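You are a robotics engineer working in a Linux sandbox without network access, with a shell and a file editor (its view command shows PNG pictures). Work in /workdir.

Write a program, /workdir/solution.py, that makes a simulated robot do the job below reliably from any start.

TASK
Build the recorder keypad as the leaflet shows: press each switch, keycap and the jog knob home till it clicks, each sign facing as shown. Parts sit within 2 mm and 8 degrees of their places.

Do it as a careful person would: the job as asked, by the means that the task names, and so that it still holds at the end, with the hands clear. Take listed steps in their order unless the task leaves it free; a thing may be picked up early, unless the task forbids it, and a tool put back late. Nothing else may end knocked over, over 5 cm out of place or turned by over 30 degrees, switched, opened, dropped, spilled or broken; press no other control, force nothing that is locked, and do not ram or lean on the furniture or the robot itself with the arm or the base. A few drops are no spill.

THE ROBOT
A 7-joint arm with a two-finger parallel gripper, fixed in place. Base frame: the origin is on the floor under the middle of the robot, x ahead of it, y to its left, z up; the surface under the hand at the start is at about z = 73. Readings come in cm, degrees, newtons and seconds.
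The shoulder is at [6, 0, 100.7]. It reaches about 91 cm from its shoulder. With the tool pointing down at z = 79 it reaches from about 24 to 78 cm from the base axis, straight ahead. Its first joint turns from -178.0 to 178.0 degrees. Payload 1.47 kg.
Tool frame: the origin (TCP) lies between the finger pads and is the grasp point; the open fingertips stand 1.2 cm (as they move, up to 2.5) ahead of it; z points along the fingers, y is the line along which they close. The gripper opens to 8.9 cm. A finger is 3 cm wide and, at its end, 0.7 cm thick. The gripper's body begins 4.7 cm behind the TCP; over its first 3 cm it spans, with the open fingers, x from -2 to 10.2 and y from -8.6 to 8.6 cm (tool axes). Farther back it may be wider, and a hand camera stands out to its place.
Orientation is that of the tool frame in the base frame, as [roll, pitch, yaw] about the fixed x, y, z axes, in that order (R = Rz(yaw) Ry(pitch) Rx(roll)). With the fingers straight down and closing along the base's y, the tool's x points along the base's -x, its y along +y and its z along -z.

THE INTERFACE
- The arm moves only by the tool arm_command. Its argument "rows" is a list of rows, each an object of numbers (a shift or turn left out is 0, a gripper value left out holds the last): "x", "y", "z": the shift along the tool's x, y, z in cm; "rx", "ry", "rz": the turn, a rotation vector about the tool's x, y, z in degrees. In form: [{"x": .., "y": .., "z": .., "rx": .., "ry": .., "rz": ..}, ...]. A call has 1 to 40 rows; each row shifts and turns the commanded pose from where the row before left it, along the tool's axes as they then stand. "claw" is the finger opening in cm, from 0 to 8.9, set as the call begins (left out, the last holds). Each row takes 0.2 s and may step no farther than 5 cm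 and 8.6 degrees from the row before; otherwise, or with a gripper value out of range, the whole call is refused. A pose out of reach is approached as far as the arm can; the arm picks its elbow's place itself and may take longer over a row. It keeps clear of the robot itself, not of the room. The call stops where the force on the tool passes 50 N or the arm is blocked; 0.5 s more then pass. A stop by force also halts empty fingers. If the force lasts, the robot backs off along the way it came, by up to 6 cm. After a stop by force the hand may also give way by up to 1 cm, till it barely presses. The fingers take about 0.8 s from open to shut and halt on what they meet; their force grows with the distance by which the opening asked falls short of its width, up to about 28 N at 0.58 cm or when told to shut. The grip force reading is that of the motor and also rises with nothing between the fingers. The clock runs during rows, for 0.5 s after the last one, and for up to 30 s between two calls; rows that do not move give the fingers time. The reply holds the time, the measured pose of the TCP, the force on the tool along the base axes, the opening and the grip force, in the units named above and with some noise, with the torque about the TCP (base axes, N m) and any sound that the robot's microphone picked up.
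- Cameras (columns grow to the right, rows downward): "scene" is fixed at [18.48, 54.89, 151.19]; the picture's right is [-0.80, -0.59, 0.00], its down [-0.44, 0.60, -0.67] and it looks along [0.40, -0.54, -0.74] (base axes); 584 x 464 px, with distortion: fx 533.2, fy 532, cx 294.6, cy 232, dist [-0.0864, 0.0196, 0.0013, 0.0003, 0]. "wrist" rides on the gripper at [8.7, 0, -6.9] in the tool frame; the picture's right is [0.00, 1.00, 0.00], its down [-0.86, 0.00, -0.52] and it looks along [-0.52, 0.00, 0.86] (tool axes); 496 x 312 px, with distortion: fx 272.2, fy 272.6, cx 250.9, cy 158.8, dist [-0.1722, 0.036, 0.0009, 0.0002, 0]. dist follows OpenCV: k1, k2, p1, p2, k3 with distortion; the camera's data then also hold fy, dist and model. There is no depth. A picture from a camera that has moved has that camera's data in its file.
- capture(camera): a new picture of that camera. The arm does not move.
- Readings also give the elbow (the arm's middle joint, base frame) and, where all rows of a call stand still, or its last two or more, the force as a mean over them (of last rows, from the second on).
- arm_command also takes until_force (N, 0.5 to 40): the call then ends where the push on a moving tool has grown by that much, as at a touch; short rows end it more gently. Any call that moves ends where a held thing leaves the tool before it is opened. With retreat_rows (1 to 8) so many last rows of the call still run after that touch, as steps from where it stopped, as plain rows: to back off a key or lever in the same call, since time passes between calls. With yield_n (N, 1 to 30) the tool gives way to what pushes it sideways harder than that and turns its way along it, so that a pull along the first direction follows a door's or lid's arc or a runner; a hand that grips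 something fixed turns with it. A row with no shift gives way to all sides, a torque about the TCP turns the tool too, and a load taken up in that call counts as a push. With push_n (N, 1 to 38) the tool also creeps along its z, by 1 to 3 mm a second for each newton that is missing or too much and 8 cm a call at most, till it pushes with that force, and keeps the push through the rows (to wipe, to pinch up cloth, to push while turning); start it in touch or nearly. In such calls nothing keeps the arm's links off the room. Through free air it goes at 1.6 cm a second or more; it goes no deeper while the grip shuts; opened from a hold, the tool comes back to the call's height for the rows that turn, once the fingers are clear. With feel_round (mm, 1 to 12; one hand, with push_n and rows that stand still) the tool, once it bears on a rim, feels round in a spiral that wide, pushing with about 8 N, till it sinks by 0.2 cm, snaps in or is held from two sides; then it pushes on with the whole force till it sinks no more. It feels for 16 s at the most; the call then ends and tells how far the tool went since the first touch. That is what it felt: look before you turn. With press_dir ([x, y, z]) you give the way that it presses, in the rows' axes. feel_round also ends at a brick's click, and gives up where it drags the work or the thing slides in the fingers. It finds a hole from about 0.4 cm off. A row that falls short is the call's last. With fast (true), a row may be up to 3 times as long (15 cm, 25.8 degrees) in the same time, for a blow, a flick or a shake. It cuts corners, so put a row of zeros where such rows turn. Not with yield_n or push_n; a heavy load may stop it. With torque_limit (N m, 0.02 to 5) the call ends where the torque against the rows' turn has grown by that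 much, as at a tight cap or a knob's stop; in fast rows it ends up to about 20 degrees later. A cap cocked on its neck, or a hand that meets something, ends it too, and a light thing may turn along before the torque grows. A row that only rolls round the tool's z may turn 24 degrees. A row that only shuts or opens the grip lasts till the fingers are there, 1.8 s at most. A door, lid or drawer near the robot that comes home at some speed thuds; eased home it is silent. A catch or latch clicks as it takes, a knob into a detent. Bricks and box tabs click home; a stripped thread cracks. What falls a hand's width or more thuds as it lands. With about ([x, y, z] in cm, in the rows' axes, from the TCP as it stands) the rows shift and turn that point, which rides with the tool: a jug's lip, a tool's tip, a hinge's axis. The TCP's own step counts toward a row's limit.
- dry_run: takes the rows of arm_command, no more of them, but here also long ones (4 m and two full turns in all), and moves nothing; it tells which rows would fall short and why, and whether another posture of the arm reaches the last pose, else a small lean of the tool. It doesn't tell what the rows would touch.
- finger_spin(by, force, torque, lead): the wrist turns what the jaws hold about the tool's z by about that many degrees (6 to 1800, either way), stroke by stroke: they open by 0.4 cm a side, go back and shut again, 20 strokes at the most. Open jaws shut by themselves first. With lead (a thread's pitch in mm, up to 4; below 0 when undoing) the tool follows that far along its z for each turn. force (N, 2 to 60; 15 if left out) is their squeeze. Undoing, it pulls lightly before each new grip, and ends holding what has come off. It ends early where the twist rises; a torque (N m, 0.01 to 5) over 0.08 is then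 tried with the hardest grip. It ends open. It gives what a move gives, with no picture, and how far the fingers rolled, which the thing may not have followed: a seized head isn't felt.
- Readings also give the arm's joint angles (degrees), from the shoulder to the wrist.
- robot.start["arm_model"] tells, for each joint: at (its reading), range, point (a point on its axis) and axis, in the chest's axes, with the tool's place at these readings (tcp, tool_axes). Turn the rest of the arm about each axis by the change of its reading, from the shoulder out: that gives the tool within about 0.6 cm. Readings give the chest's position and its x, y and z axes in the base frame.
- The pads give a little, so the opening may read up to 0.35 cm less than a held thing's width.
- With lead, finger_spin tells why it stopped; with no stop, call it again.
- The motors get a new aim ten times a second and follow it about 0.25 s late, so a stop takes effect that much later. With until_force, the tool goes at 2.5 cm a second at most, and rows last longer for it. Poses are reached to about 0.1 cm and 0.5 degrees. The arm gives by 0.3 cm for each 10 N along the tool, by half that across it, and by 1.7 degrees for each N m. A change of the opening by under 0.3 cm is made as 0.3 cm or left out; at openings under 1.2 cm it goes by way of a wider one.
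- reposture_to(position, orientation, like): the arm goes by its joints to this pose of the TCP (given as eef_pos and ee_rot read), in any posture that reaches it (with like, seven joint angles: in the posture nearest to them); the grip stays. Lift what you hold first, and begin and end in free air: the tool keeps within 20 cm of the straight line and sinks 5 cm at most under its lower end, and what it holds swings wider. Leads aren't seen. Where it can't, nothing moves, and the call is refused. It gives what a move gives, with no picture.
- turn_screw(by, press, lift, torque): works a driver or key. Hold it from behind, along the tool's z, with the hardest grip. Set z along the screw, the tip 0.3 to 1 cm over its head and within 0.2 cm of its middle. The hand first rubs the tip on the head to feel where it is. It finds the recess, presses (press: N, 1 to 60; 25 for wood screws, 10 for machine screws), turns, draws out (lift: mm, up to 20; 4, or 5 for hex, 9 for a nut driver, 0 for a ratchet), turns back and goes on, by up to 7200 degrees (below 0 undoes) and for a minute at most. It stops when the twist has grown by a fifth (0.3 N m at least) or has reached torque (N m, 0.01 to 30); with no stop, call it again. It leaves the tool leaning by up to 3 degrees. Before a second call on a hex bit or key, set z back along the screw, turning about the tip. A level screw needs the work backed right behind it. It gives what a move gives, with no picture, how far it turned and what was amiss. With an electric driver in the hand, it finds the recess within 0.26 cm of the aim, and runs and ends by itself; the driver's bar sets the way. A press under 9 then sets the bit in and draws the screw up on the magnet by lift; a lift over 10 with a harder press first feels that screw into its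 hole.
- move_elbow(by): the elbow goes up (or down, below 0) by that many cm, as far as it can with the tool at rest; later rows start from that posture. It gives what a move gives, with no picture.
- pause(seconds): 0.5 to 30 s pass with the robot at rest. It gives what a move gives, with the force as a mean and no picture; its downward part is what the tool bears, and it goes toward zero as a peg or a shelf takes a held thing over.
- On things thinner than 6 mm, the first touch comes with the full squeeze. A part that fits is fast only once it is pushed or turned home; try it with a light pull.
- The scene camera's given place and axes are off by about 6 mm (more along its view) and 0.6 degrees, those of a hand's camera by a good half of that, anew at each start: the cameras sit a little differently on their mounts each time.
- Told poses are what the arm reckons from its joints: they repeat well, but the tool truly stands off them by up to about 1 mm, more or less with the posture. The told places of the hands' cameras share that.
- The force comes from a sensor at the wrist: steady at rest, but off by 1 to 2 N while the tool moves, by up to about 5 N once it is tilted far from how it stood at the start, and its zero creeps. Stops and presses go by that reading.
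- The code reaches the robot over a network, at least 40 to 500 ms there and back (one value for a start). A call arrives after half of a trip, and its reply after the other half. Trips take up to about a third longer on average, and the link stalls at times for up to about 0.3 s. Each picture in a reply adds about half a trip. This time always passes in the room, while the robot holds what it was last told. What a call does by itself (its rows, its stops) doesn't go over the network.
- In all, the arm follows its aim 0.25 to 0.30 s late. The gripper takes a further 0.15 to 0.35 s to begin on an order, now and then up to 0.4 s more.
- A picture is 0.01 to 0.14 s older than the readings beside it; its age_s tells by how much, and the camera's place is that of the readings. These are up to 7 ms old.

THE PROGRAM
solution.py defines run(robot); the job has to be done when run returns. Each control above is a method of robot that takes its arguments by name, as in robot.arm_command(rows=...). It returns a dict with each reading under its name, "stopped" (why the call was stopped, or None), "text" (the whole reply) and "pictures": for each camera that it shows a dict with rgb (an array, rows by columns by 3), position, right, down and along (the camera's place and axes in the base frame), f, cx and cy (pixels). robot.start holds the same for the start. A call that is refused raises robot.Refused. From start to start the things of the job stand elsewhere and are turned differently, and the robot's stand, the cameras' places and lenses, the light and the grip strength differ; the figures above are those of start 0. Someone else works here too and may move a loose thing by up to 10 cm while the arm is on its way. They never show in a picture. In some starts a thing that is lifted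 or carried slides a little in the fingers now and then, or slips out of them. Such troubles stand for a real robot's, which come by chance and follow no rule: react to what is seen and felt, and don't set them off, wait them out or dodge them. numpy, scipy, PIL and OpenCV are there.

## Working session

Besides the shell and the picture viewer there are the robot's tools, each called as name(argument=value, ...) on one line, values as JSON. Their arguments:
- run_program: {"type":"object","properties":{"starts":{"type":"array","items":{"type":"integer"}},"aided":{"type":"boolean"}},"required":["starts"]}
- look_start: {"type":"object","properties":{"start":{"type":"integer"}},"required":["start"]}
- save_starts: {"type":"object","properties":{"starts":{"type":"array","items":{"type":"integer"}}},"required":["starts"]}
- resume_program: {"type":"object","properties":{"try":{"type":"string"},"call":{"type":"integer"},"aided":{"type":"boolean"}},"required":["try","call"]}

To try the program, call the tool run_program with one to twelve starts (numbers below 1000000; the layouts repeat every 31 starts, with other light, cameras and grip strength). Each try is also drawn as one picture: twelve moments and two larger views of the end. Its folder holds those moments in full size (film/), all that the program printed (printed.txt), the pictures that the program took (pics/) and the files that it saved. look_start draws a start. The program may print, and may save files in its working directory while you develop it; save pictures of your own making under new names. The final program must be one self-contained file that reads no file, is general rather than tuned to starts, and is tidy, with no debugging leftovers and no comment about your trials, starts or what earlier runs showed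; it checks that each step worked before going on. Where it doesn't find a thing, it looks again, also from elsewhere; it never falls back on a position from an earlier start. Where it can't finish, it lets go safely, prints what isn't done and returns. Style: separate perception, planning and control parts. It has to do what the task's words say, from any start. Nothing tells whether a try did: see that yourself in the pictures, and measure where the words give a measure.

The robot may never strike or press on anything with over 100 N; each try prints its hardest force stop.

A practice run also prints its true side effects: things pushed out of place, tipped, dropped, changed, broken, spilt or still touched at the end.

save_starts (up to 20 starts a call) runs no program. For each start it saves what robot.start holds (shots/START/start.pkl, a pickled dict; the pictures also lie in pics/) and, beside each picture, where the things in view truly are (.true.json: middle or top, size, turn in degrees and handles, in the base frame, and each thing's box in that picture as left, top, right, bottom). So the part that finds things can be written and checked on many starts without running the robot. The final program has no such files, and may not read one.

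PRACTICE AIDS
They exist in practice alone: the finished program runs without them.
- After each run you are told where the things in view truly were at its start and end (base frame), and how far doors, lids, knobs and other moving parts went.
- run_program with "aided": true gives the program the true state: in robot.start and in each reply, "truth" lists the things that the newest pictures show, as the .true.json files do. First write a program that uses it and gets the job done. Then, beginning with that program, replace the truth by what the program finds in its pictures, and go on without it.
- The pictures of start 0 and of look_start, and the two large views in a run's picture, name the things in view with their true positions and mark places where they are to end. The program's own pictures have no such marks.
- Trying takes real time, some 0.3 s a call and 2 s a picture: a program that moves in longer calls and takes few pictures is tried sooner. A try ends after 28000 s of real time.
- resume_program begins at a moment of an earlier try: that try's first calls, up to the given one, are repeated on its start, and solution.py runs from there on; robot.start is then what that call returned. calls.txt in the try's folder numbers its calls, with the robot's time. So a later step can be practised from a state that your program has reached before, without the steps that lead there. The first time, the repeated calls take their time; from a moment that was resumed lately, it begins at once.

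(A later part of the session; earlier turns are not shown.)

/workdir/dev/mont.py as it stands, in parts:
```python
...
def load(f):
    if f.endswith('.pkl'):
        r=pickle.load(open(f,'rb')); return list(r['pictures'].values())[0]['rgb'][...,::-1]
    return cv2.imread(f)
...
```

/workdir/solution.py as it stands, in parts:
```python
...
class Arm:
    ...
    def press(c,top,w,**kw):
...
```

```bash
cd /workdir
mkdir -p src; cat > src/a_geometry.py <<'E'
"""Builds the recorder keypad: six switches, six keycaps and the jog knob, in the leaflet's order.

Lengths are in cm, angles in degrees, and poses are 4 x 4 matrices in the base frame.
The file has four parts: geometry, perception, planning and control.
"""
import itertools
from dataclasses import dataclass, field

import cv2
import numpy as np
from scipy import ndimage
from scipy.spatial.transform import Rotation

# ======================================================================================
# Geometry
# ======================================================================================

X, Y, Z = np.eye(3)


def unit(vector):
    return vector / np.linalg.norm(vector, axis=-1, keepdims=True)


def wrap(angle, period=360.0):
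    return (angle + period / 2) % period - period / 2


def turn(rotation_vector):
    return Rotation.from_rotvec(rotation_vector, degrees=True).as_matrix()


def turn_vector(rotation):
    return Rotation.from_matrix(rotation).as_rotvec(degrees=True)


def swing(start, end):
    """The rotation vector of the shortest turn that takes one direction to another."""
    axis = np.cross(start, end)
    sine = np.linalg.norm(axis)
    angle = np.degrees(np.arctan2(sine, start @ end))
    return (axis / sine if sine > 1e-9 else X) * angle


def bearing(vector):
    return np.degrees(np.arctan2(vector[1], vector[0]))


def tilt_of(pose):
    return np.degrees(np.arccos(np.clip(pose[2, 2], -1, 1)))


def make_pose(rotation=np.eye(3), position=(0, 0, 0)):
    pose = np.eye(4)
    pose[:3, :3], pose[:3, 3] = rotation, position
    return pose


def inverse(pose):
    return make_pose(pose[:3, :3].T, -pose[:3, :3].T @ pose[:3, 3])


def apply(pose, points):
    return np.asarray(points) @ pose[:3, :3].T + pose[:3, 3]


def shifted(pose, shift):
    return make_pose(pose[:3, :3], pose[:3, 3] + shift)


def nudged(pose, twist):
    """The pose moved by a shift (cm) and a turn (radians), both in its own axes."""
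    return pose @ make_pose(turn(np.degrees(twist[3:])), twist[:3])


def twist_between(start, end):
    """The inverse of nudged."""
    change = inverse(start) @ end
    return np.r_[change[:3, 3], np.radians(turn_vector(change[:3, :3]))]


def pointing_down(heading, pitch=0.0):
    """Tool axes with the camera's side toward `heading`; a positive pitch raises the camera."""
    return turn(heading * Z) @ np.diag([1.0, -1.0, -1.0]) @ turn(pitch * Y)


def rectangle(half_x, half_y, z=0.0, x=0.0, y=0.0):
    """Corners, counter-clockwise seen from above."""
    return np.array([[x + i * half_x, y + j * half_y, z]
                     for i, j in ((-1, -1), (1, -1), (1, 1), (-1, 1))])


E
cat > src/d_kinematics.py <<'E'
# ======================================================================================
# Planning
# ======================================================================================


class Kinematics:
    """Tells which tool poses the arm reaches comfortably, with its elbow up."""

    def __init__(self, start):
        model = start["arm_model"]
        self.chest = make_pose(np.array(start["chest axes"]).T, start["chest position"])
        self.zero = np.array(model["at"])
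        self.points = np.array(model["point"])
        self.axes = unit(np.array(model["axis"]))
        self.tool = make_pose(np.array(model["tool_axes"]).T, model["tcp"])
        self.low, self.high = np.array(model["range"]).T + [[12], [-12]]
        self.low[3] = 42.0    # the elbow stays bent
        self.low[5] = 12.0    # the wrist does not flip
        self.shoulder = apply(self.chest, self.points[0])

    def azimuth(self, position):
        return bearing(position - self.shoulder)

    def forward(self, joints):
        """The tool pose, and a point on and the direction of each joint's axis."""
        frame, points, axes = self.chest, [], []
        for point, axis, angle in zip(self.points, self.axes, np.radians(joints - self.zero)):
            points.append(apply(frame, point))
            axes.append(frame[:3, :3] @ axis)
            rotation = cv2.Rodrigues(axis * angle)[0]
            frame = frame @ make_pose(rotation, point - rotation @ point)
        return frame @ self.tool, np.array(points), np.array(axes)

    def posture(self, pose):
        """Joint angles for the pose, or None where it is out of comfortable reach."""
        azimuth = self.azimuth(apply(pose, [0, 0, -20]))
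        roll = wrap(azimuth - heading_of(pose))
        joints = np.array([azimuth, 35.0, 0.0, 90.0, 0.0, 55.0, roll])
        for _ in range(30):
            reached, points, axes = self.forward(joints)
            error = np.r_[pose[:3, 3] - reached[:3, 3],
                          20 * cv2.Rodrigues(pose[:3, :3] @ reached[:3, :3].T)[0].ravel()]
            if np.linalg.norm(error) < 0.05:
                joints[6] = wrap(joints[6])
                in_range = np.all((joints > self.low) & (joints < self.high))
                return joints if in_range and points[5, 2] > DESK_Z + 11 else None
            jacobian = np.vstack([np.cross(axes, reached[:3, 3] - points).T, 20 * axes.T])
            jacobian[:, 2] = 0
            step = np.degrees(jacobian.T @ np.linalg.solve(jacobian @ jacobian.T + np.eye(6), error))
            joints = joints + step * min(1.0, 20 / np.abs(step).max())
        return None


def heading_of(pose):
    """Where the camera's side of the tool would face if the tool were set upright."""
    return bearing(turn(swing(pose[:3, 2], -Z)) @ pose[:3, 0])


def straight_path(start, goal, step, turn_step=7.5):
    """Poses along a straight move, without the start."""
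    rotation = turn_vector(start[:3, :3].T @ goal[:3, :3])
    shift = goal[:3, 3] - start[:3, 3]
    count = int(max(np.linalg.norm(shift) / step, np.linalg.norm(rotation) / turn_step)) + 1
    return [make_pose(start[:3, :3] @ turn(rotation * share), start[:3, 3] + shift * share)
            for share in np.arange(1, count + 1) / count]


def rolling_path(start, goal, roll, step):
    """Like straight_path, but the heading changes the way round that is nearest to `roll`."""
    headings = np.array([heading_of(start), heading_of(goal)])
    change = roll + wrap(headings[1] - headings[0] - roll)
    lean, last_lean = swing(-Z, start[:3, 2]), swing(-Z, goal[:3, 2])
    shift = goal[:3, 3] - start[:3, 3]
    count = int(max(np.linalg.norm(shift) / step,
                    (abs(change) + np.linalg.norm(last_lean - lean)) / 8.4)) + 1
    return [make_pose(turn(lean + (last_lean - lean) * share)
                      @ pointing_down(headings[0] + change * share), start[:3, 3] + shift * share)
            for share in np.arange(1, count + 1) / count]


E
cat > dev/collect.py <<'E'
import pickle, time
DESK_Z=73.
class Arm:
    def __init__(s, robot):
        s.robot=robot; s.kin=Kinematics(robot.start); s.note(robot.start); s.pics=[]
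    def note(s,r):
        s.reply=r; s.pose=make_pose(Rotation.from_euler('xyz',r['ee_rot'],degrees=True).as_matrix(),r['eef_pos']); s.joints=np.array(r['joint angles']); return r
    def follow(s,path,**kw):
        rows=[]
        for a,b in zip([s.pose]+path,path):
            t=twist_between(a,b); rows.append(dict(zip(('x','y','z','rx','ry','rz'),np.r_[t[:3],np.degrees(t[3:])].tolist())))
        for i in range(0,len(rows),40):
            r=s.note(s.robot.arm_command(rows=rows[i:i+40],**kw))
            if r['stopped']: print(r['stopped']); break
    def repost(s,g):
        q=s.kin.posture(g)
        s.note(s.robot.reposture_to(position=g[:3,3].tolist(),orientation=Rotation.from_matrix(g[:3,:3]).as_euler('xyz',degrees=True).tolist(),like=q.tolist()))
    def go(s,g):
        q=s.kin.posture(g)
        if q is None: print('unreachable',g[:3,3]); return False
        roll=s.joints[6]-q[6]+s.kin.azimuth(g[:3,3])-s.kin.azimuth(s.pose[:3,3])
        s.follow(rolling_path(s.pose,g,roll,3.5)+[g])
        e=twist_between(g,s.pose)
        if np.linalg.norm(e[:3])>.3 or np.abs(q-s.joints).max()>15: print('dev',e.round(2),q.round(),s.joints)
        return True
    def snap(s,tag,cam='wrist'):
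        r=s.robot.capture(camera=cam)
        s.pics.append(dict(tag=tag,pic=r['pictures'][cam],tool=s.pose,w=s.reply['gripper_width'],truth=r['truth'],q=s.joints))
        return r['truth']
CAM=np.array([8.7,0,-6.9])
def cam_at(p,R): return make_pose(R,np.array(p)-R@CAM)
def run(robot):
    t0=time.time()
    a=Arm(robot); T=[]
    def add(tr):
        for t in tr:
            if 'yaw' in t and not any(u['centre']==t['centre'] for u in T): T.append(t)
    add(robot.start['truth'])
    a.pics.append(dict(tag='scene',pic=robot.start['pictures']['scene'],tool=a.pose,w=8.9,truth=robot.start['truth']))
    h=90 if a.joints[6]<0 else -90
    sg=1 if a.pose[1,3]>0 else -1
    a.repost(cam_at([52,sg*18,118],pointing_down(h,25))); add(a.snap('over'))
    a.go(cam_at([52,-sg*18,118],pointing_down(h,25))); add(a.snap('over'))
    m=[t for t in T if 'board' in t['name']]
    m=np.array(m[0]['centre']) if m else np.array([t for t in T if 'holder' in t['name']][0]['centre'])-[8.5,0,0]
    for dy in np.linspace(-36,36,7)*sg:
        if a.go(cam_at([m[0]+2,m[1]+dy,99],pointing_down(h,31))): add(a.snap('survey'))
    case=[t for t in T if 'case' in t['name']][-1]; c=np.array(case['centre'])
    for hh,p in [(135,20),(90,0),(20,25),(-45,10),(-90,30),(-90,0)][::1 if h>0 else -1]:
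        R=pointing_down(hh,p)
        if a.go(cam_at(c-18*R@unit(np.array([-.4,0,.9])),R)): a.snap('case')
    parts=[t for t in T if ('key ' in t['name'] or 'keycap' in t['name'] or 'knob' in t['name'])]
    rng=np.random.default_rng(0)
    sel=[t for t in parts if t['tilt']>3 or ('white' in t['name']) or (abs(t['centre'][0]-m[0]-7)<2.5 and abs(t['centre'][1]-m[1])<12)]
    rest=[t for t in parts if t not in sel]; sel+= [rest[i] for i in rng.permutation(len(rest))[:max(1,6-len(sel))]]
    for t in sorted(sel,key=lambda t:t['centre'][1]):
        c=np.array(t['centre']); az=a.kin.azimuth(c); best=None
        for hh in az+np.array([90,-90,120,-120,150,-150]):
          for lean in (0,12,24):
            L=turn(-lean*turn(az*Z)@Y); vs=[]
            for fx,fy,p in [(7.5,-6.5,0),(2,0,20),(7.5,6.5,0)]:
                R=L@pointing_down(hh,p); g=cam_at(c+turn(hh*Z)@[fx,fy,0]-turn(az*Z)@X*lean*.2,R); g[2,3]=82.5; vs.append(g)
            qs=[a.kin.posture(g) for g in vs]
            if any(q is None for q in qs) or any(max(g[0,3],apply(g,CAM)[0]-3)>m[0]+16.5 for g in vs): continue
            cost=abs(qs[0][6]-a.joints[6])+lean*8
            if best is None or cost<best[0]: best=(cost,vs)
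        if best is None: print('no view',t); continue
        for g in best[1]:
            a.go(g); a.snap(('part',t['name'],tuple(t['centre'])))
    pickle.dump(dict(pics=a.pics,truth=T),open('data.pkl','wb'))
    print(time.time()-t0, len(a.pics), len(parts))
E
cat src/a_geometry.py src/d_kinematics.py dev/collect.py > solution.py
```

```text
(no output)
```

run_program(starts=[17,19], aided=true)

```text
start 17: the program ran to its end; ended at 59 s after 46 calls; force stops 0; side effects: none; picture: runs/008_start17/film.png
truly, at the start (base frame, cm): keypad case middle [59.0, 12.3, 75.4], turned -90.0 degrees; key switch middle [76.8, 14.9, 74.0], turned 1.0 degrees; key switch middle [75.6, 32.6, 73.9], turned -24.0 degrees; key switch middle [74.0, 22.7, 74.0], turned -81.0 degrees; key switch middle [66.4, 28.4, 74.8], turned 132.0 degrees; key switch middle [65.4, 9.9, 74.8], turned 99.0 degrees; key switch middle [74.7, 1.3, 74.0], turned -102.0 degrees; white keycap middle [73.2, 4.9, 73.9], turned 29.0 degrees; blue keycap middle [44.1, 0.4, 73.5], turned 108.0 degrees; black keycap middle [59.4, 31.4, 74.3], turned 158.0 degrees; green keycap middle [44.6, -11.0, 73.5], turned 17.0 degrees; yellow keycap middle [64.4, -0.8, 74.3], turned -159.0 degrees; red keycap middle [58.3, -6.4, 74.3], turned -55.0 degrees; jog knob middle [54.3, 37.6, 74.5], turned -66.0 degrees; blue work board middle [60.0, 12.3, 73.4], turned -90.0 degrees; switch holder middle [68.5, 12.3, 74.4], turned -90.0 degrees
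truly, at the end (base frame, cm): keypad case middle [59.0, 12.3, 75.4], turned -90.0 degrees; key switch middle [76.8, 14.9, 74.0], turned 1.0 degrees; key switch middle [75.6, 32.6, 73.9], turned -24.0 degrees; key switch middle [66.4, 28.4, 74.8], turned 132.0 degrees; key switch middle [65.4, 9.9, 74.8], turned 99.0 degrees; key switch middle [74.7, 1.3, 74.0], turned -102.0 degrees; white keycap middle [73.2, 4.9, 73.9], turned 29.0 degrees; blue keycap middle [44.1, 0.4, 73.5], turned 108.0 degrees; black keycap middle [59.4, 31.4, 74.3], turned 158.0 degrees; green keycap middle [44.6, -11.0, 73.5], turned 17.0 degrees; yellow keycap middle [64.4, -0.8, 74.3], turned -159.0 degrees; red keycap middle [58.3, -6.4, 74.3], turned -55.0 degrees; jog knob middle [54.3, 37.6, 74.5], turned -66.0 degrees; green patch plug middle [73.2, 38.3, 73.6], turned 180.0 degrees; green patch plug middle [77.4, 38.3, 73.6], turned 180.0 degrees; green patch lead middle [75.3, 48.4, 73.3]
dev [-0.05 -0.11 -0.02  0.   -0.   -0.  ] [ -36.   20.    0.   74.   20.  101. -125.] [ -20.9   20.8  -21.1   73.1   26.5  103.7 -129.2]
dev [ 0.01  0.02  0.04 -0.    0.    0.  ] [ 12.  21.   0. 110.  -0.  49. -78.] [ 26.   21.9 -15.8 109.6   7.8  49.3 -83.6]
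unreachable [54.02457412 10.48909308 83.46674638]
dev [ 0.08  0.06 -0.   -0.    0.   -0.  ] [ 19.  17.   0. 118. -14.  41.  73.] [ 60.   23.2 -43.8 117.7  10.1  41.2  56.7]
dev [-0.09  0.05 -0.01  0.    0.    0.  ] [ 29.  37.   0.  89. -27.  72. 132.] [ 66.9  49.9 -51.2  90.2  10.2  67.2 108.9]
dev [ 0.04 -0.09  0.03 -0.01 -0.   -0.01] [ 15.  22.   0. 108.  -0.  50. 104.] [ 54.9  31.  -46.5 106.3  27.5  54.8  85.7]
dev [-0.09  0.15  0.03  0.    0.    0.01] [-14. -11.   0. 155.  -0.  36.  92.] [ 46.2 -21.9 -63.1 153.8 -30.7  40.6 115.5]
dev [-0.   -0.01 -0.06 -0.   -0.   -0.  ] [ -2.   5.   0. 137. -27.  46. 124.] [ 57.1   9.  -59.6 138.  -17.   43.4 116.2]
dev [ 0.03 -0.04  0.    0.    0.01 -0.  ] [-14.  12.   0. 128.  -0.  40.  91.] [ 31.7  17.  -46.8 127.6  18.1  42.   78.1]
no view {'name': 'white keycap', 'centre': [73.2, 4.9, 73.9], 'size': [1.8, 1.8, 1.1], 'yaw': 29.0, 'tilt': 32, 'foot_top_z': [73.0, 74.9]}
dev [-0.03 -0.03 -0.04  0.    0.    0.01] [ 11.  23.   0. 111.  -0.  46.  91.] [ 41.9  27.1 -33.9 111.   19.9  47.5  78.3]
dev [ 0.06 -0.06 -0.02  0.   -0.01 -0.  ] [ 20.  37.   0.  89. -23.  59. 113.] [ 49.1  43.8 -38.6  90.3   7.3  56.1  94.7]
dev [-0.07  0.06 -0.03 -0.    0.   -0.  ] [11. 48.  0. 70. -0. 62. 91.] [ 27.2  51.  -26.7  69.5  22.5  64.6  80. ]
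no view {'name': 'key switch', 'centre': [76.8, 14.9, 74.0], 'size': [1.6, 1.6, 2.0], 'yaw': 1.0, 'tilt': 30, 'foot_top_z': [72.7, 75.3]}
dev [-0.02  0.06 -0.01  0.    0.    0.  ] [ 32.  26.   0. 107.  -0.  47.  91.] [ 52.3  27.6 -22.9 107.   14.1  48.1  81.8]
dev [ 0.01  0.01  0.02 -0.   -0.01 -0.  ] [ 40.  41.   0.  84. -23.  61. 112.] [ 62.6  44.5 -30.4  84.4   1.6  58.5  97.8]
dev [ 0.04 -0.04  0.02  0.    0.   -0.  ] [31. 53.  0. 62. -0. 66. 91.] [ 42.2  54.3 -19.2  61.4  16.8  66.7  83.5]
no view {'name': 'key switch', 'centre': [75.6, 32.6, 73.9], 'size': [1.6, 1.6, 2.0], 'yaw': -24.0, 'tilt': 150, 'foot_top_z': [72.7, 75.2]}
76.82894587516785 24 13

start 19: the program ran to its end; ended at 71 s after 54 calls; force stops 0; side effects: none; picture: runs/008_start19/film.png
truly, at the start (base frame, cm): keypad case middle [59.0, 2.3, 75.4], turned -90.0 degrees; key switch middle [71.4, 17.7, 74.8], turned 116.0 degrees; key switch middle [61.6, -11.6, 74.8], turned -141.0 degrees; key switch middle [63.2, -19.0, 74.8], turned 12.0 degrees; key switch middle [75.4, 3.4, 74.0], turned 140.0 degrees; key switch middle [67.9, -11.4, 74.8], turned 167.0 degrees; key switch middle [74.6, 8.2, 74.0], turned 32.0 degrees; white keycap middle [74.3, -11.7, 73.5], turned 143.0 degrees; blue keycap middle [46.8, 27.7, 73.9], turned 113.0 degrees; black keycap middle [46.6, 23.4, 73.9], turned 100.0 degrees; green keycap middle [49.4, -36.0, 73.5], turned 62.0 degrees; yellow keycap middle [63.2, 22.7, 74.3], turned -152.0 degrees; red keycap middle [59.6, -20.0, 74.3], turned 175.0 degrees; jog knob middle [54.5, 26.8, 74.5], turned 180.0 degrees
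truly, at the end (base frame, cm): keypad case middle [59.0, 2.3, 75.4], turned -90.0 degrees; key switch middle [71.4, 17.7, 74.8], turned 116.0 degrees; key switch middle [61.6, -11.6, 74.8], turned -141.0 degrees; key switch middle [63.2, -19.0, 74.8], turned 12.0 degrees; key switch middle [75.4, 3.4, 74.0], turned 140.0 degrees; key switch middle [67.9, -11.4, 74.8], turned 167.0 degrees; key switch middle [74.6, 8.2, 74.0], turned 32.0 degrees; white keycap middle [74.3, -11.7, 73.5], turned 143.0 degrees; blue keycap middle [46.8, 27.7, 73.9], turned 113.0 degrees; black keycap middle [46.6, 23.4, 73.9], turned 100.0 degrees; green keycap middle [49.4, -36.0, 73.5], turned 62.0 degrees; yellow keycap middle [63.2, 22.7, 74.3], turned -152.0 degrees; red keycap middle [59.6, -20.0, 74.3], turned 175.0 degrees; jog knob middle [54.5, 26.8, 74.5], turned 180.0 degrees; blue work board middle [60.0, 2.3, 73.4], turned -90.0 degrees; green patch plug middle [73.2, 28.3, 73.6], turned 180.0 degrees
truly, parts that move: cooler swing button slides from 0 (shut) to 1 (open) mm: -0 at the start, -0 to -0 on the way, -0 at the end
3  14.5  22.3 123.2 -22.   39.3  69. ]
unreachable [54.02457412  0.48909308 83.46674638]
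dev [ 0.05  0.04  0.04  0.01  0.01 -0.  ] [  1.  19.   0. 112.  -0.  48. -89.] [-40.4  27.2  45.8 110.8 -24.   52.5 -72.6]
dev [-0.02 -0.   -0.07 -0.   -0.01 -0.  ] [  -6.   38.    0.   84.   13.   74. -146.] [ -41.6   49.7   51.4   83.9  -23.    76.3 -124.3]
dev [ 0.1  -0.    0.02  0.    0.    0.  ] [ -38.   39.    0.   86.   -0.   55. -118.] [ -61.4   43.7   32.3   84.7  -25.4   59.3 -103.4]
dev [-0.04 -0.14  0.01  0.   -0.    0.  ] [ -49.   40.    0.   82.   16.   71. -136.] [ -76.7   47.7   39.8   82.3  -12.9   70.4 -118.9]
dev [-0.1   0.02 -0.02 -0.    0.    0.  ] [ -44.   19.    0.  117.   -0.   44. -125.] [ -81.1   24.6   38.9  116.1  -20.8   46.2 -110.4]
dev [ 0.06  0.03  0.07  0.   -0.    0.  ] [ -16.   47.    0.   71.    0.   62. -118.] [ -39.1   53.7   37.2   69.7  -32.2   66.6 -102.5]
dev [-0.03  0.02 -0.04 -0.    0.   -0.  ] [ -27.   50.    0.   67.   16.   77. -134.] [ -51.8   57.7   43.3   66.4  -19.    77.6 -116.9]
dev [ 0.03  0.01 -0.04  0.   -0.    0.  ] [ -23.   26.    0.  107.   -0.   47. -124.] [ -61.4   34.    44.3  105.9  -29.8   52.2 -104.7]
no view {'name': 'white keycap', 'centre': [74.3, -11.7, 73.5], 'size': [1.8, 1.8, 1.1], 'yaw': 143.0, 'tilt': 0, 'foot_top_z': [73.0, 74.1]}
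dev [ 0.04 -0.05  0.12  0.    0.   -0.  ] [  -9.   55.    0.   58.    0.   67. -118.] [ -27.1   60.9   37.7   56.1  -34.    72.6 -104.6]
dev [ 0.01  0.02 -0.1  -0.   -0.   -0.01] [ -19.   58.    0.   52.   16.   83. -132.] [ -38.6   64.6   43.8   52.2  -21.9   83.7 -117.3]
dev [-0.01  0.03  0.05  0.    0.01  0.  ] [ -15.   30.    0.  100.   -0.   50. -124.] [ -51.7   40.1   45.3   97.9  -33.1   56.6 -103.6]
dev [ 0.    0.08  0.11  0.01 -0.    0.01] [ 29.  22.   0. 112.  -0.  45. -91.] [-18.3  35.4  53.2 109.8 -35.6  53.5 -67. ]
dev [-0.03  0.02  0.07 -0.01  0.   -0.  ] [  18.   15.    0.  123.   26.   49. -121.] [-46.9  36.9  68.3 124.2 -19.9  46.4 -87.6]
dev [-0.   -0.   -0.09  0.   -0.   -0.  ] [ 28.   1.   0. 142.  -0.  37. -92.] [-55.6  12.8  83.2 140.9 -20.4  39.4 -76.7]
dev [-0.02  0.01  0.06  0.    0.   -0.  ] [ 33.  26.   0. 106.  -0.  47. -91.] [-11.2  39.3  52.1 103.9 -37.   55.8 -67.6]
dev [-0.03  0.   -0.05  0.   -0.01 -0.  ] [  23.   19.    0.  118.   26.   50. -119.] [-37.9  40.9  66.2 118.  -23.3  49.6 -84.7]
dev [ 0.04 -0.07  0.01 -0.    0.    0.  ] [ 33.   5.   0. 136.  -0.  38. -92.] [-40.5  18.8  73.  135.6 -27.2  41.9 -71.5]
86.41985154151917 28 13
```

```bash
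cd /workdir; cat > src/e_room.py <<'E'
@dataclass
class Block:
    """A box that the hand has to keep clear of."""
    pose: np.ndarray
    half: np.ndarray

    def distance(self, points):
        excess = np.abs(apply(inverse(self.pose), points)) - self.half
        return np.linalg.norm(np.maximum(excess, 0), axis=-1) + np.minimum(excess.max(axis=-1), 0)


def clearance(points, blocks):
    """The least distance from each set of points (..., n, 3) to the desk and the blocks."""
    distance = points[..., 2] - DESK_Z
    for block in blocks:
        distance = np.minimum(distance, block.distance(points))
    return distance.min(axis=-1)


def tip_depth(opening):
    """How far the fingertips stand ahead of the TCP; they swing on links of 5.5 cm."""
    return np.sqrt(5.5 ** 2 - ((opening - 1.8) / 2) ** 2) - 3.0


def lattice(*axes):
    return np.array(list(itertools.product(*axes)), float)


def finger_points(opening):
    """Points on the two fingers; z counts from the fingertips."""
    across = np.linspace(-FINGER_HALF_WIDTH, FINGER_HALF_WIDTH, 13)
    rims = across[[0, -1]]
    one = np.vstack([lattice(across, [0, 0.62], [0]),
                     lattice(rims, [0, 0.68], np.arange(-0.25, -1.6, -0.25)),
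                     lattice(across[2:-2:2], [0.7], [-0.5, -1.0]),
                     lattice(across[::2], [1.25], [-1.6, -2.4]),
                     lattice(rims, [0, 1.3], [-2.0, -2.5, -3.0, -3.6])]) + opening / 2 * Y
    return np.vstack([one, one * [1, -1, 1]])


def body_points(opening):
    """Points on the knuckles, the body and the camera; z counts from the fingertips."""
    knuckle = opening / 2 + 4.2
    body = np.vstack([lattice([-2, 2], [-knuckle, 0, knuckle], [-4.7, -8]),
                      lattice([6.5, 10.2], [-3, 0, 3], [-4.9, -9]),
                      lattice([-4.2, 4.2], [-5.5, 0, 5.5], [-9, -14]),
                      lattice([-7.5, 5], [-4.5, 4.5], [-14, -20])]) - tip_depth(opening) * Z
    return np.vstack([body, lattice([-1.9, 1.9], [1.6 - knuckle, knuckle - 1.6], [-4.4])])


def hand_clearance(tool, opening, blocks):
    points = np.vstack([finger_points(opening)[::3], body_points(opening)])
    return clearance(apply(tool, points + tip_depth(opening) * Z), blocks)


def at_travel_height(tool):
    """The pose lifted till the hand passes over everything that lies on the desk."""
    room = hand_clearance(tool, 3.0, [])
    return shifted(tool, max(0.0, TRAVEL_HEIGHT - room) * Z)


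def plan_views(target, tool, kinematics, blocks, count, avoid=()):
    """Tool poses from which the hand's camera sees the target from clearly different sides."""
    azimuth = kinematics.azimuth(target)
    roll_now = wrap(heading_of(tool) - kinematics.azimuth(tool[:3, 3]))
    sides = [Z] + [turn((azimuth + around) * Z) @ turn(slant * Y) @ Z
                   for slant in (28, 45) for around in range(0, 360, 30)]
    sides = [side for side in sides
             if clearance(target + np.outer(np.arange(2.2, 8, 0.5), side), blocks) > 0.7]
    rays = [unit(np.array([-ahead, aside, 1.0])) for ahead in (0.22, 0.5, 0.72)
            for aside in (-0.45, 0.0, 0.45)]
    options = []
    for roll in (roll_now, *range(-150, 151, 60)):
        upright = pointing_down(azimuth + roll)
        for side, ray in itertools.product(sides, rays):
            lean = np.degrees(np.arccos(np.clip(-side @ upright @ ray, -1, 1)))
            slant = np.degrees(np.arccos(side[2]))
            if lean < 40:
                cost = lean + 0.3 * abs(roll - roll_now) + max(0.0, slant - 30) * 1.5
                options.append((cost, side, upright, ray))
    views, taken = [], list(avoid)
    for _, side, upright, ray in sorted(options, key=lambda option: option[0]):
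        if any(side @ other > np.cos(np.radians(27)) for other in taken):
            continue
        axes = turn(swing(upright @ ray, -side)) @ upright
        view = make_pose(axes, target - axes @ CAMERA_IN_TOOL)
        rise = at_travel_height(view)[2, 3] - view[2, 3]
        view = shifted(view, side * max(13.0, rise / side[2]))
        if hand_clearance(view, 6.0, blocks) > 1.2 and kinematics.posture(view) is not None:
            views.append(view)
            taken.append(side)
            if len(views) == count:
                break
    return views


def plan_travel(start, joints, goal, kinematics, blocks):
    """A path between two poses at travel height that keeps the wrist within its range."""
    roll = (joints[6] - kinematics.posture(goal, strict=False)[6]
            + kinematics.azimuth(goal[:3, 3]) - kinematics.azimuth(start[:3, 3]))
    for pull in (0.0, 5.0, 10.0, 16.0):
        first, last = (shifted(end, pull * (0.15 * Z - turn(kinematics.azimuth(end[:3, 3]) * Z) @ X))
                       for end in (start, goal))
        path = rolling_path(first, last, roll, TRAVEL_STEP)
        if all(hand_clearance(pose, 6.0, blocks) > 1.0
               and kinematics.posture(pose, strict=False) is not None for pose in path[1:-1:3]):
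            break
    if pull:
        path = straight_path(start, first, TRAVEL_STEP) + path + straight_path(last, goal, TRAVEL_STEP)
    return path


E
python3 - <<'E'
import re
s=open('/workdir/src/d_kinematics.py').read()
s=s.replace('''    def posture(self, pose):
        """Joint angles for the pose, or None where it is out of comfortable reach."""
''','''    def posture(self, pose, strict=True):
        """Joint angles for the pose, or None where it is out of reach or, if strict, near a limit."""
        if np.linalg.norm(apply(pose, self.wrist) - self.shoulder) > self.span:
            return None
''')
s=s.replace("return joints if in_range and points[5, 2] > DESK_Z + 11 else None","return joints if not strict or (in_range and points[5, 2] > DESK_Z + 11) else None")
s=s.replace("""        self.shoulder = apply(self.chest, self.points[0])
""","""        self.shoulder = apply(self.chest, self.points[0])
        self.wrist = apply(inverse(self.tool), self.points[6])
        self.span = np.linalg.norm(np.diff(self.points[[0, 3, 5, 6]], axis=0), axis=1).sum()
""")
open('/workdir/src/d_kinematics.py','w').write(s)
s=open('/workdir/src/a_geometry.py').read()
s=s.replace('''# ======================================================================================
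# Geometry
''','''DESK_Z = 73.0
CAMERA_IN_TOOL = np.array([8.7, 0.0, -6.9])
FINGER_HALF_WIDTH = 1.5
TRAVEL_HEIGHT = 6.8    # of the hand's lowest point, over the desk
TRAVEL_STEP = 3.5

# ======================================================================================
# Geometry
''')
open('/workdir/src/a_geometry.py','w').write(s)
s=open('/workdir/dev/collect.py').read()
s=s.replace("DESK_Z=73.\n","")
s=s.replace("""        roll=s.joints[6]-q[6]+s.kin.azimuth(g[:3,3])-s.kin.azimuth(s.pose[:3,3])
        s.follow(rolling_path(s.pose,g,roll,3.5)+[g])""","""        s.follow(plan_travel(s.pose,s.joints,g,s.kin,s.blocks)+[g])""")
s=s.replace("s.pics=[]","s.pics=[]; s.blocks=[]").replace(" or np.abs(q-s.joints).max()>15","")
s=s.replace("    for dy in","""    a.blocks=[Block(make_pose(turn(-57*Y),[m[0]+17.8,m[1],73])@make_pose(position=[15.5,0,-2.5]),np.array([15.5,21,2.5])),Block(make_pose(position=[m[0]+8.5,m[1],74.4]),np.array([1.7,12,.6]))]
    for dy in""")
s=s.replace("(20,25)","(30,5)")
s=s.replace("    for hh,p in [(135","    a.blocks.append(Block(make_pose(turn(case['yaw']*Z),c-.5*Z),np.array([10.5,4,1.1])))\n    for hh,p in [(135")
i=s.index("        c=np.array(t['centre']); az="); j=s.index("            a.go(g); a.snap(('part'")
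s=s[:i]+"""        t1=time.time(); vs=plan_views(np.array(t['centre']),a.pose,a.kin,a.blocks,3)
        if len(vs)<3 or time.time()-t1>1.5: print('views',len(vs),time.time()-t1)
        for g in vs:
"""+s[j:]
open('/workdir/dev/collect.py','w').write(s)
E
cat src/a_geometry.py src/d_kinematics.py src/e_room.py dev/collect.py > solution.py
python3 - <<'E'
import sys,pickle,time; sys.path.insert(0,'/workdir')
from solution import *
st=pickle.load(open('/workdir/shots/15/start.pkl','rb')); k=Kinematics(st); m=[65,12.3]
B=[Block(make_pose(turn(-57*Y),[m[0]+17.8,m[1],73])@make_pose(position=[15.5,0,-2.5]),np.array([15.5,21,2.5]))]
for c in ([79.6,27.3,73.5],[81,-5,73.5],[60,0,74],[44,0,73.5],[48,-54,73.5]):
    t=time.time(); vs=plan_views(np.array(c),make_pose(pointing_down(-90),[60,10,83]),k,B,3); print(c,time.time()-t)
    for v in vs: print('  ',(apply(v,CAMERA_IN_TOOL)-c).round(1),round(heading_of(v)),round(180-tilt_of(v)),k.posture(v).round())
E
```

```text
[79.6, 27.3, 73.5] 0.07646703720092773
   [-5.2 -6.3 15.4] -69 2 [24. 64.  0. 43.  2. 73. 92.]
   [ 3.2 -8.6 17.3] -14 10 [18. 55.  0. 60. -5. 56. 35.]
   [ 0.   0.  17.6] -10 12 [25. 53.  0. 64. -9. 53. 39.]
[81, -5, 73.5] 0.09365105628967285
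   [-7.4 -3.6 15.4] -93 2 [-0. 51.  0. 65.  2. 63. 92.]
   [-0.5 -8.2 15.4] -33 2 [-7. 52.  0. 63.  1. 67. 25.]
   [ 5.1  7.7 17.4] -28 11 [  7.  63.   0.  44. -10.  67.  39.]
[60, 0, 74] 0.0195925235748291
   [ 7.2 -4.1 15.6] -99 3 [  4.  40.   0.  83.  -1.  60. 104.]
   [ 0. -8. 15.] -90 1 [  1.  24.   0. 111.   2.  46.  89.]
   [-6.9 -4.  14.9] -89 2 [  5.  12.   0. 127.   3.  39.  92.]
[44, 0, 73.5] 0.01931309700012207
   [ 7.4 -4.3 16.1] -99 3 [  6.  13.   0. 126.  -2.  44. 106.]
   [ 0.  -8.2 15.5] -90 1 [  0.  -2.   0. 146.   2.  36.  88.]
   [-7.1 -4.1 15.4] -89 2 [  8. -16.   0. 160.   4.  35.  94.]
[48, -54, 73.5] 0.033722877502441406
   [-6.5 -5.1 15.5] -142 1 [-52.  53.   0.  62.   2.  65.  89.]
   [-7.6  3.1 15.4] -141 2 [-48.  36.   0.  91.   3.  53.  92.]
   [ 0.   0.  17.6] -142 12 [-42.  56.   0.  56. -13.  71. 104.]
```

```bash
cd /workdir; sed -i 's/hand_clearance(view, 6.0, blocks) > 1.2/hand_clearance(view, 6.0, blocks) > 1.8/; s/hand_clearance(pose, 6.0, blocks) > 1.0/hand_clearance(pose, 6.0, blocks) > 1.4/' src/e_room.py; cat src/a_geometry.py src/d_kinematics.py src/e_room.py dev/collect.py > solution.py
```

```text
(no output)
```

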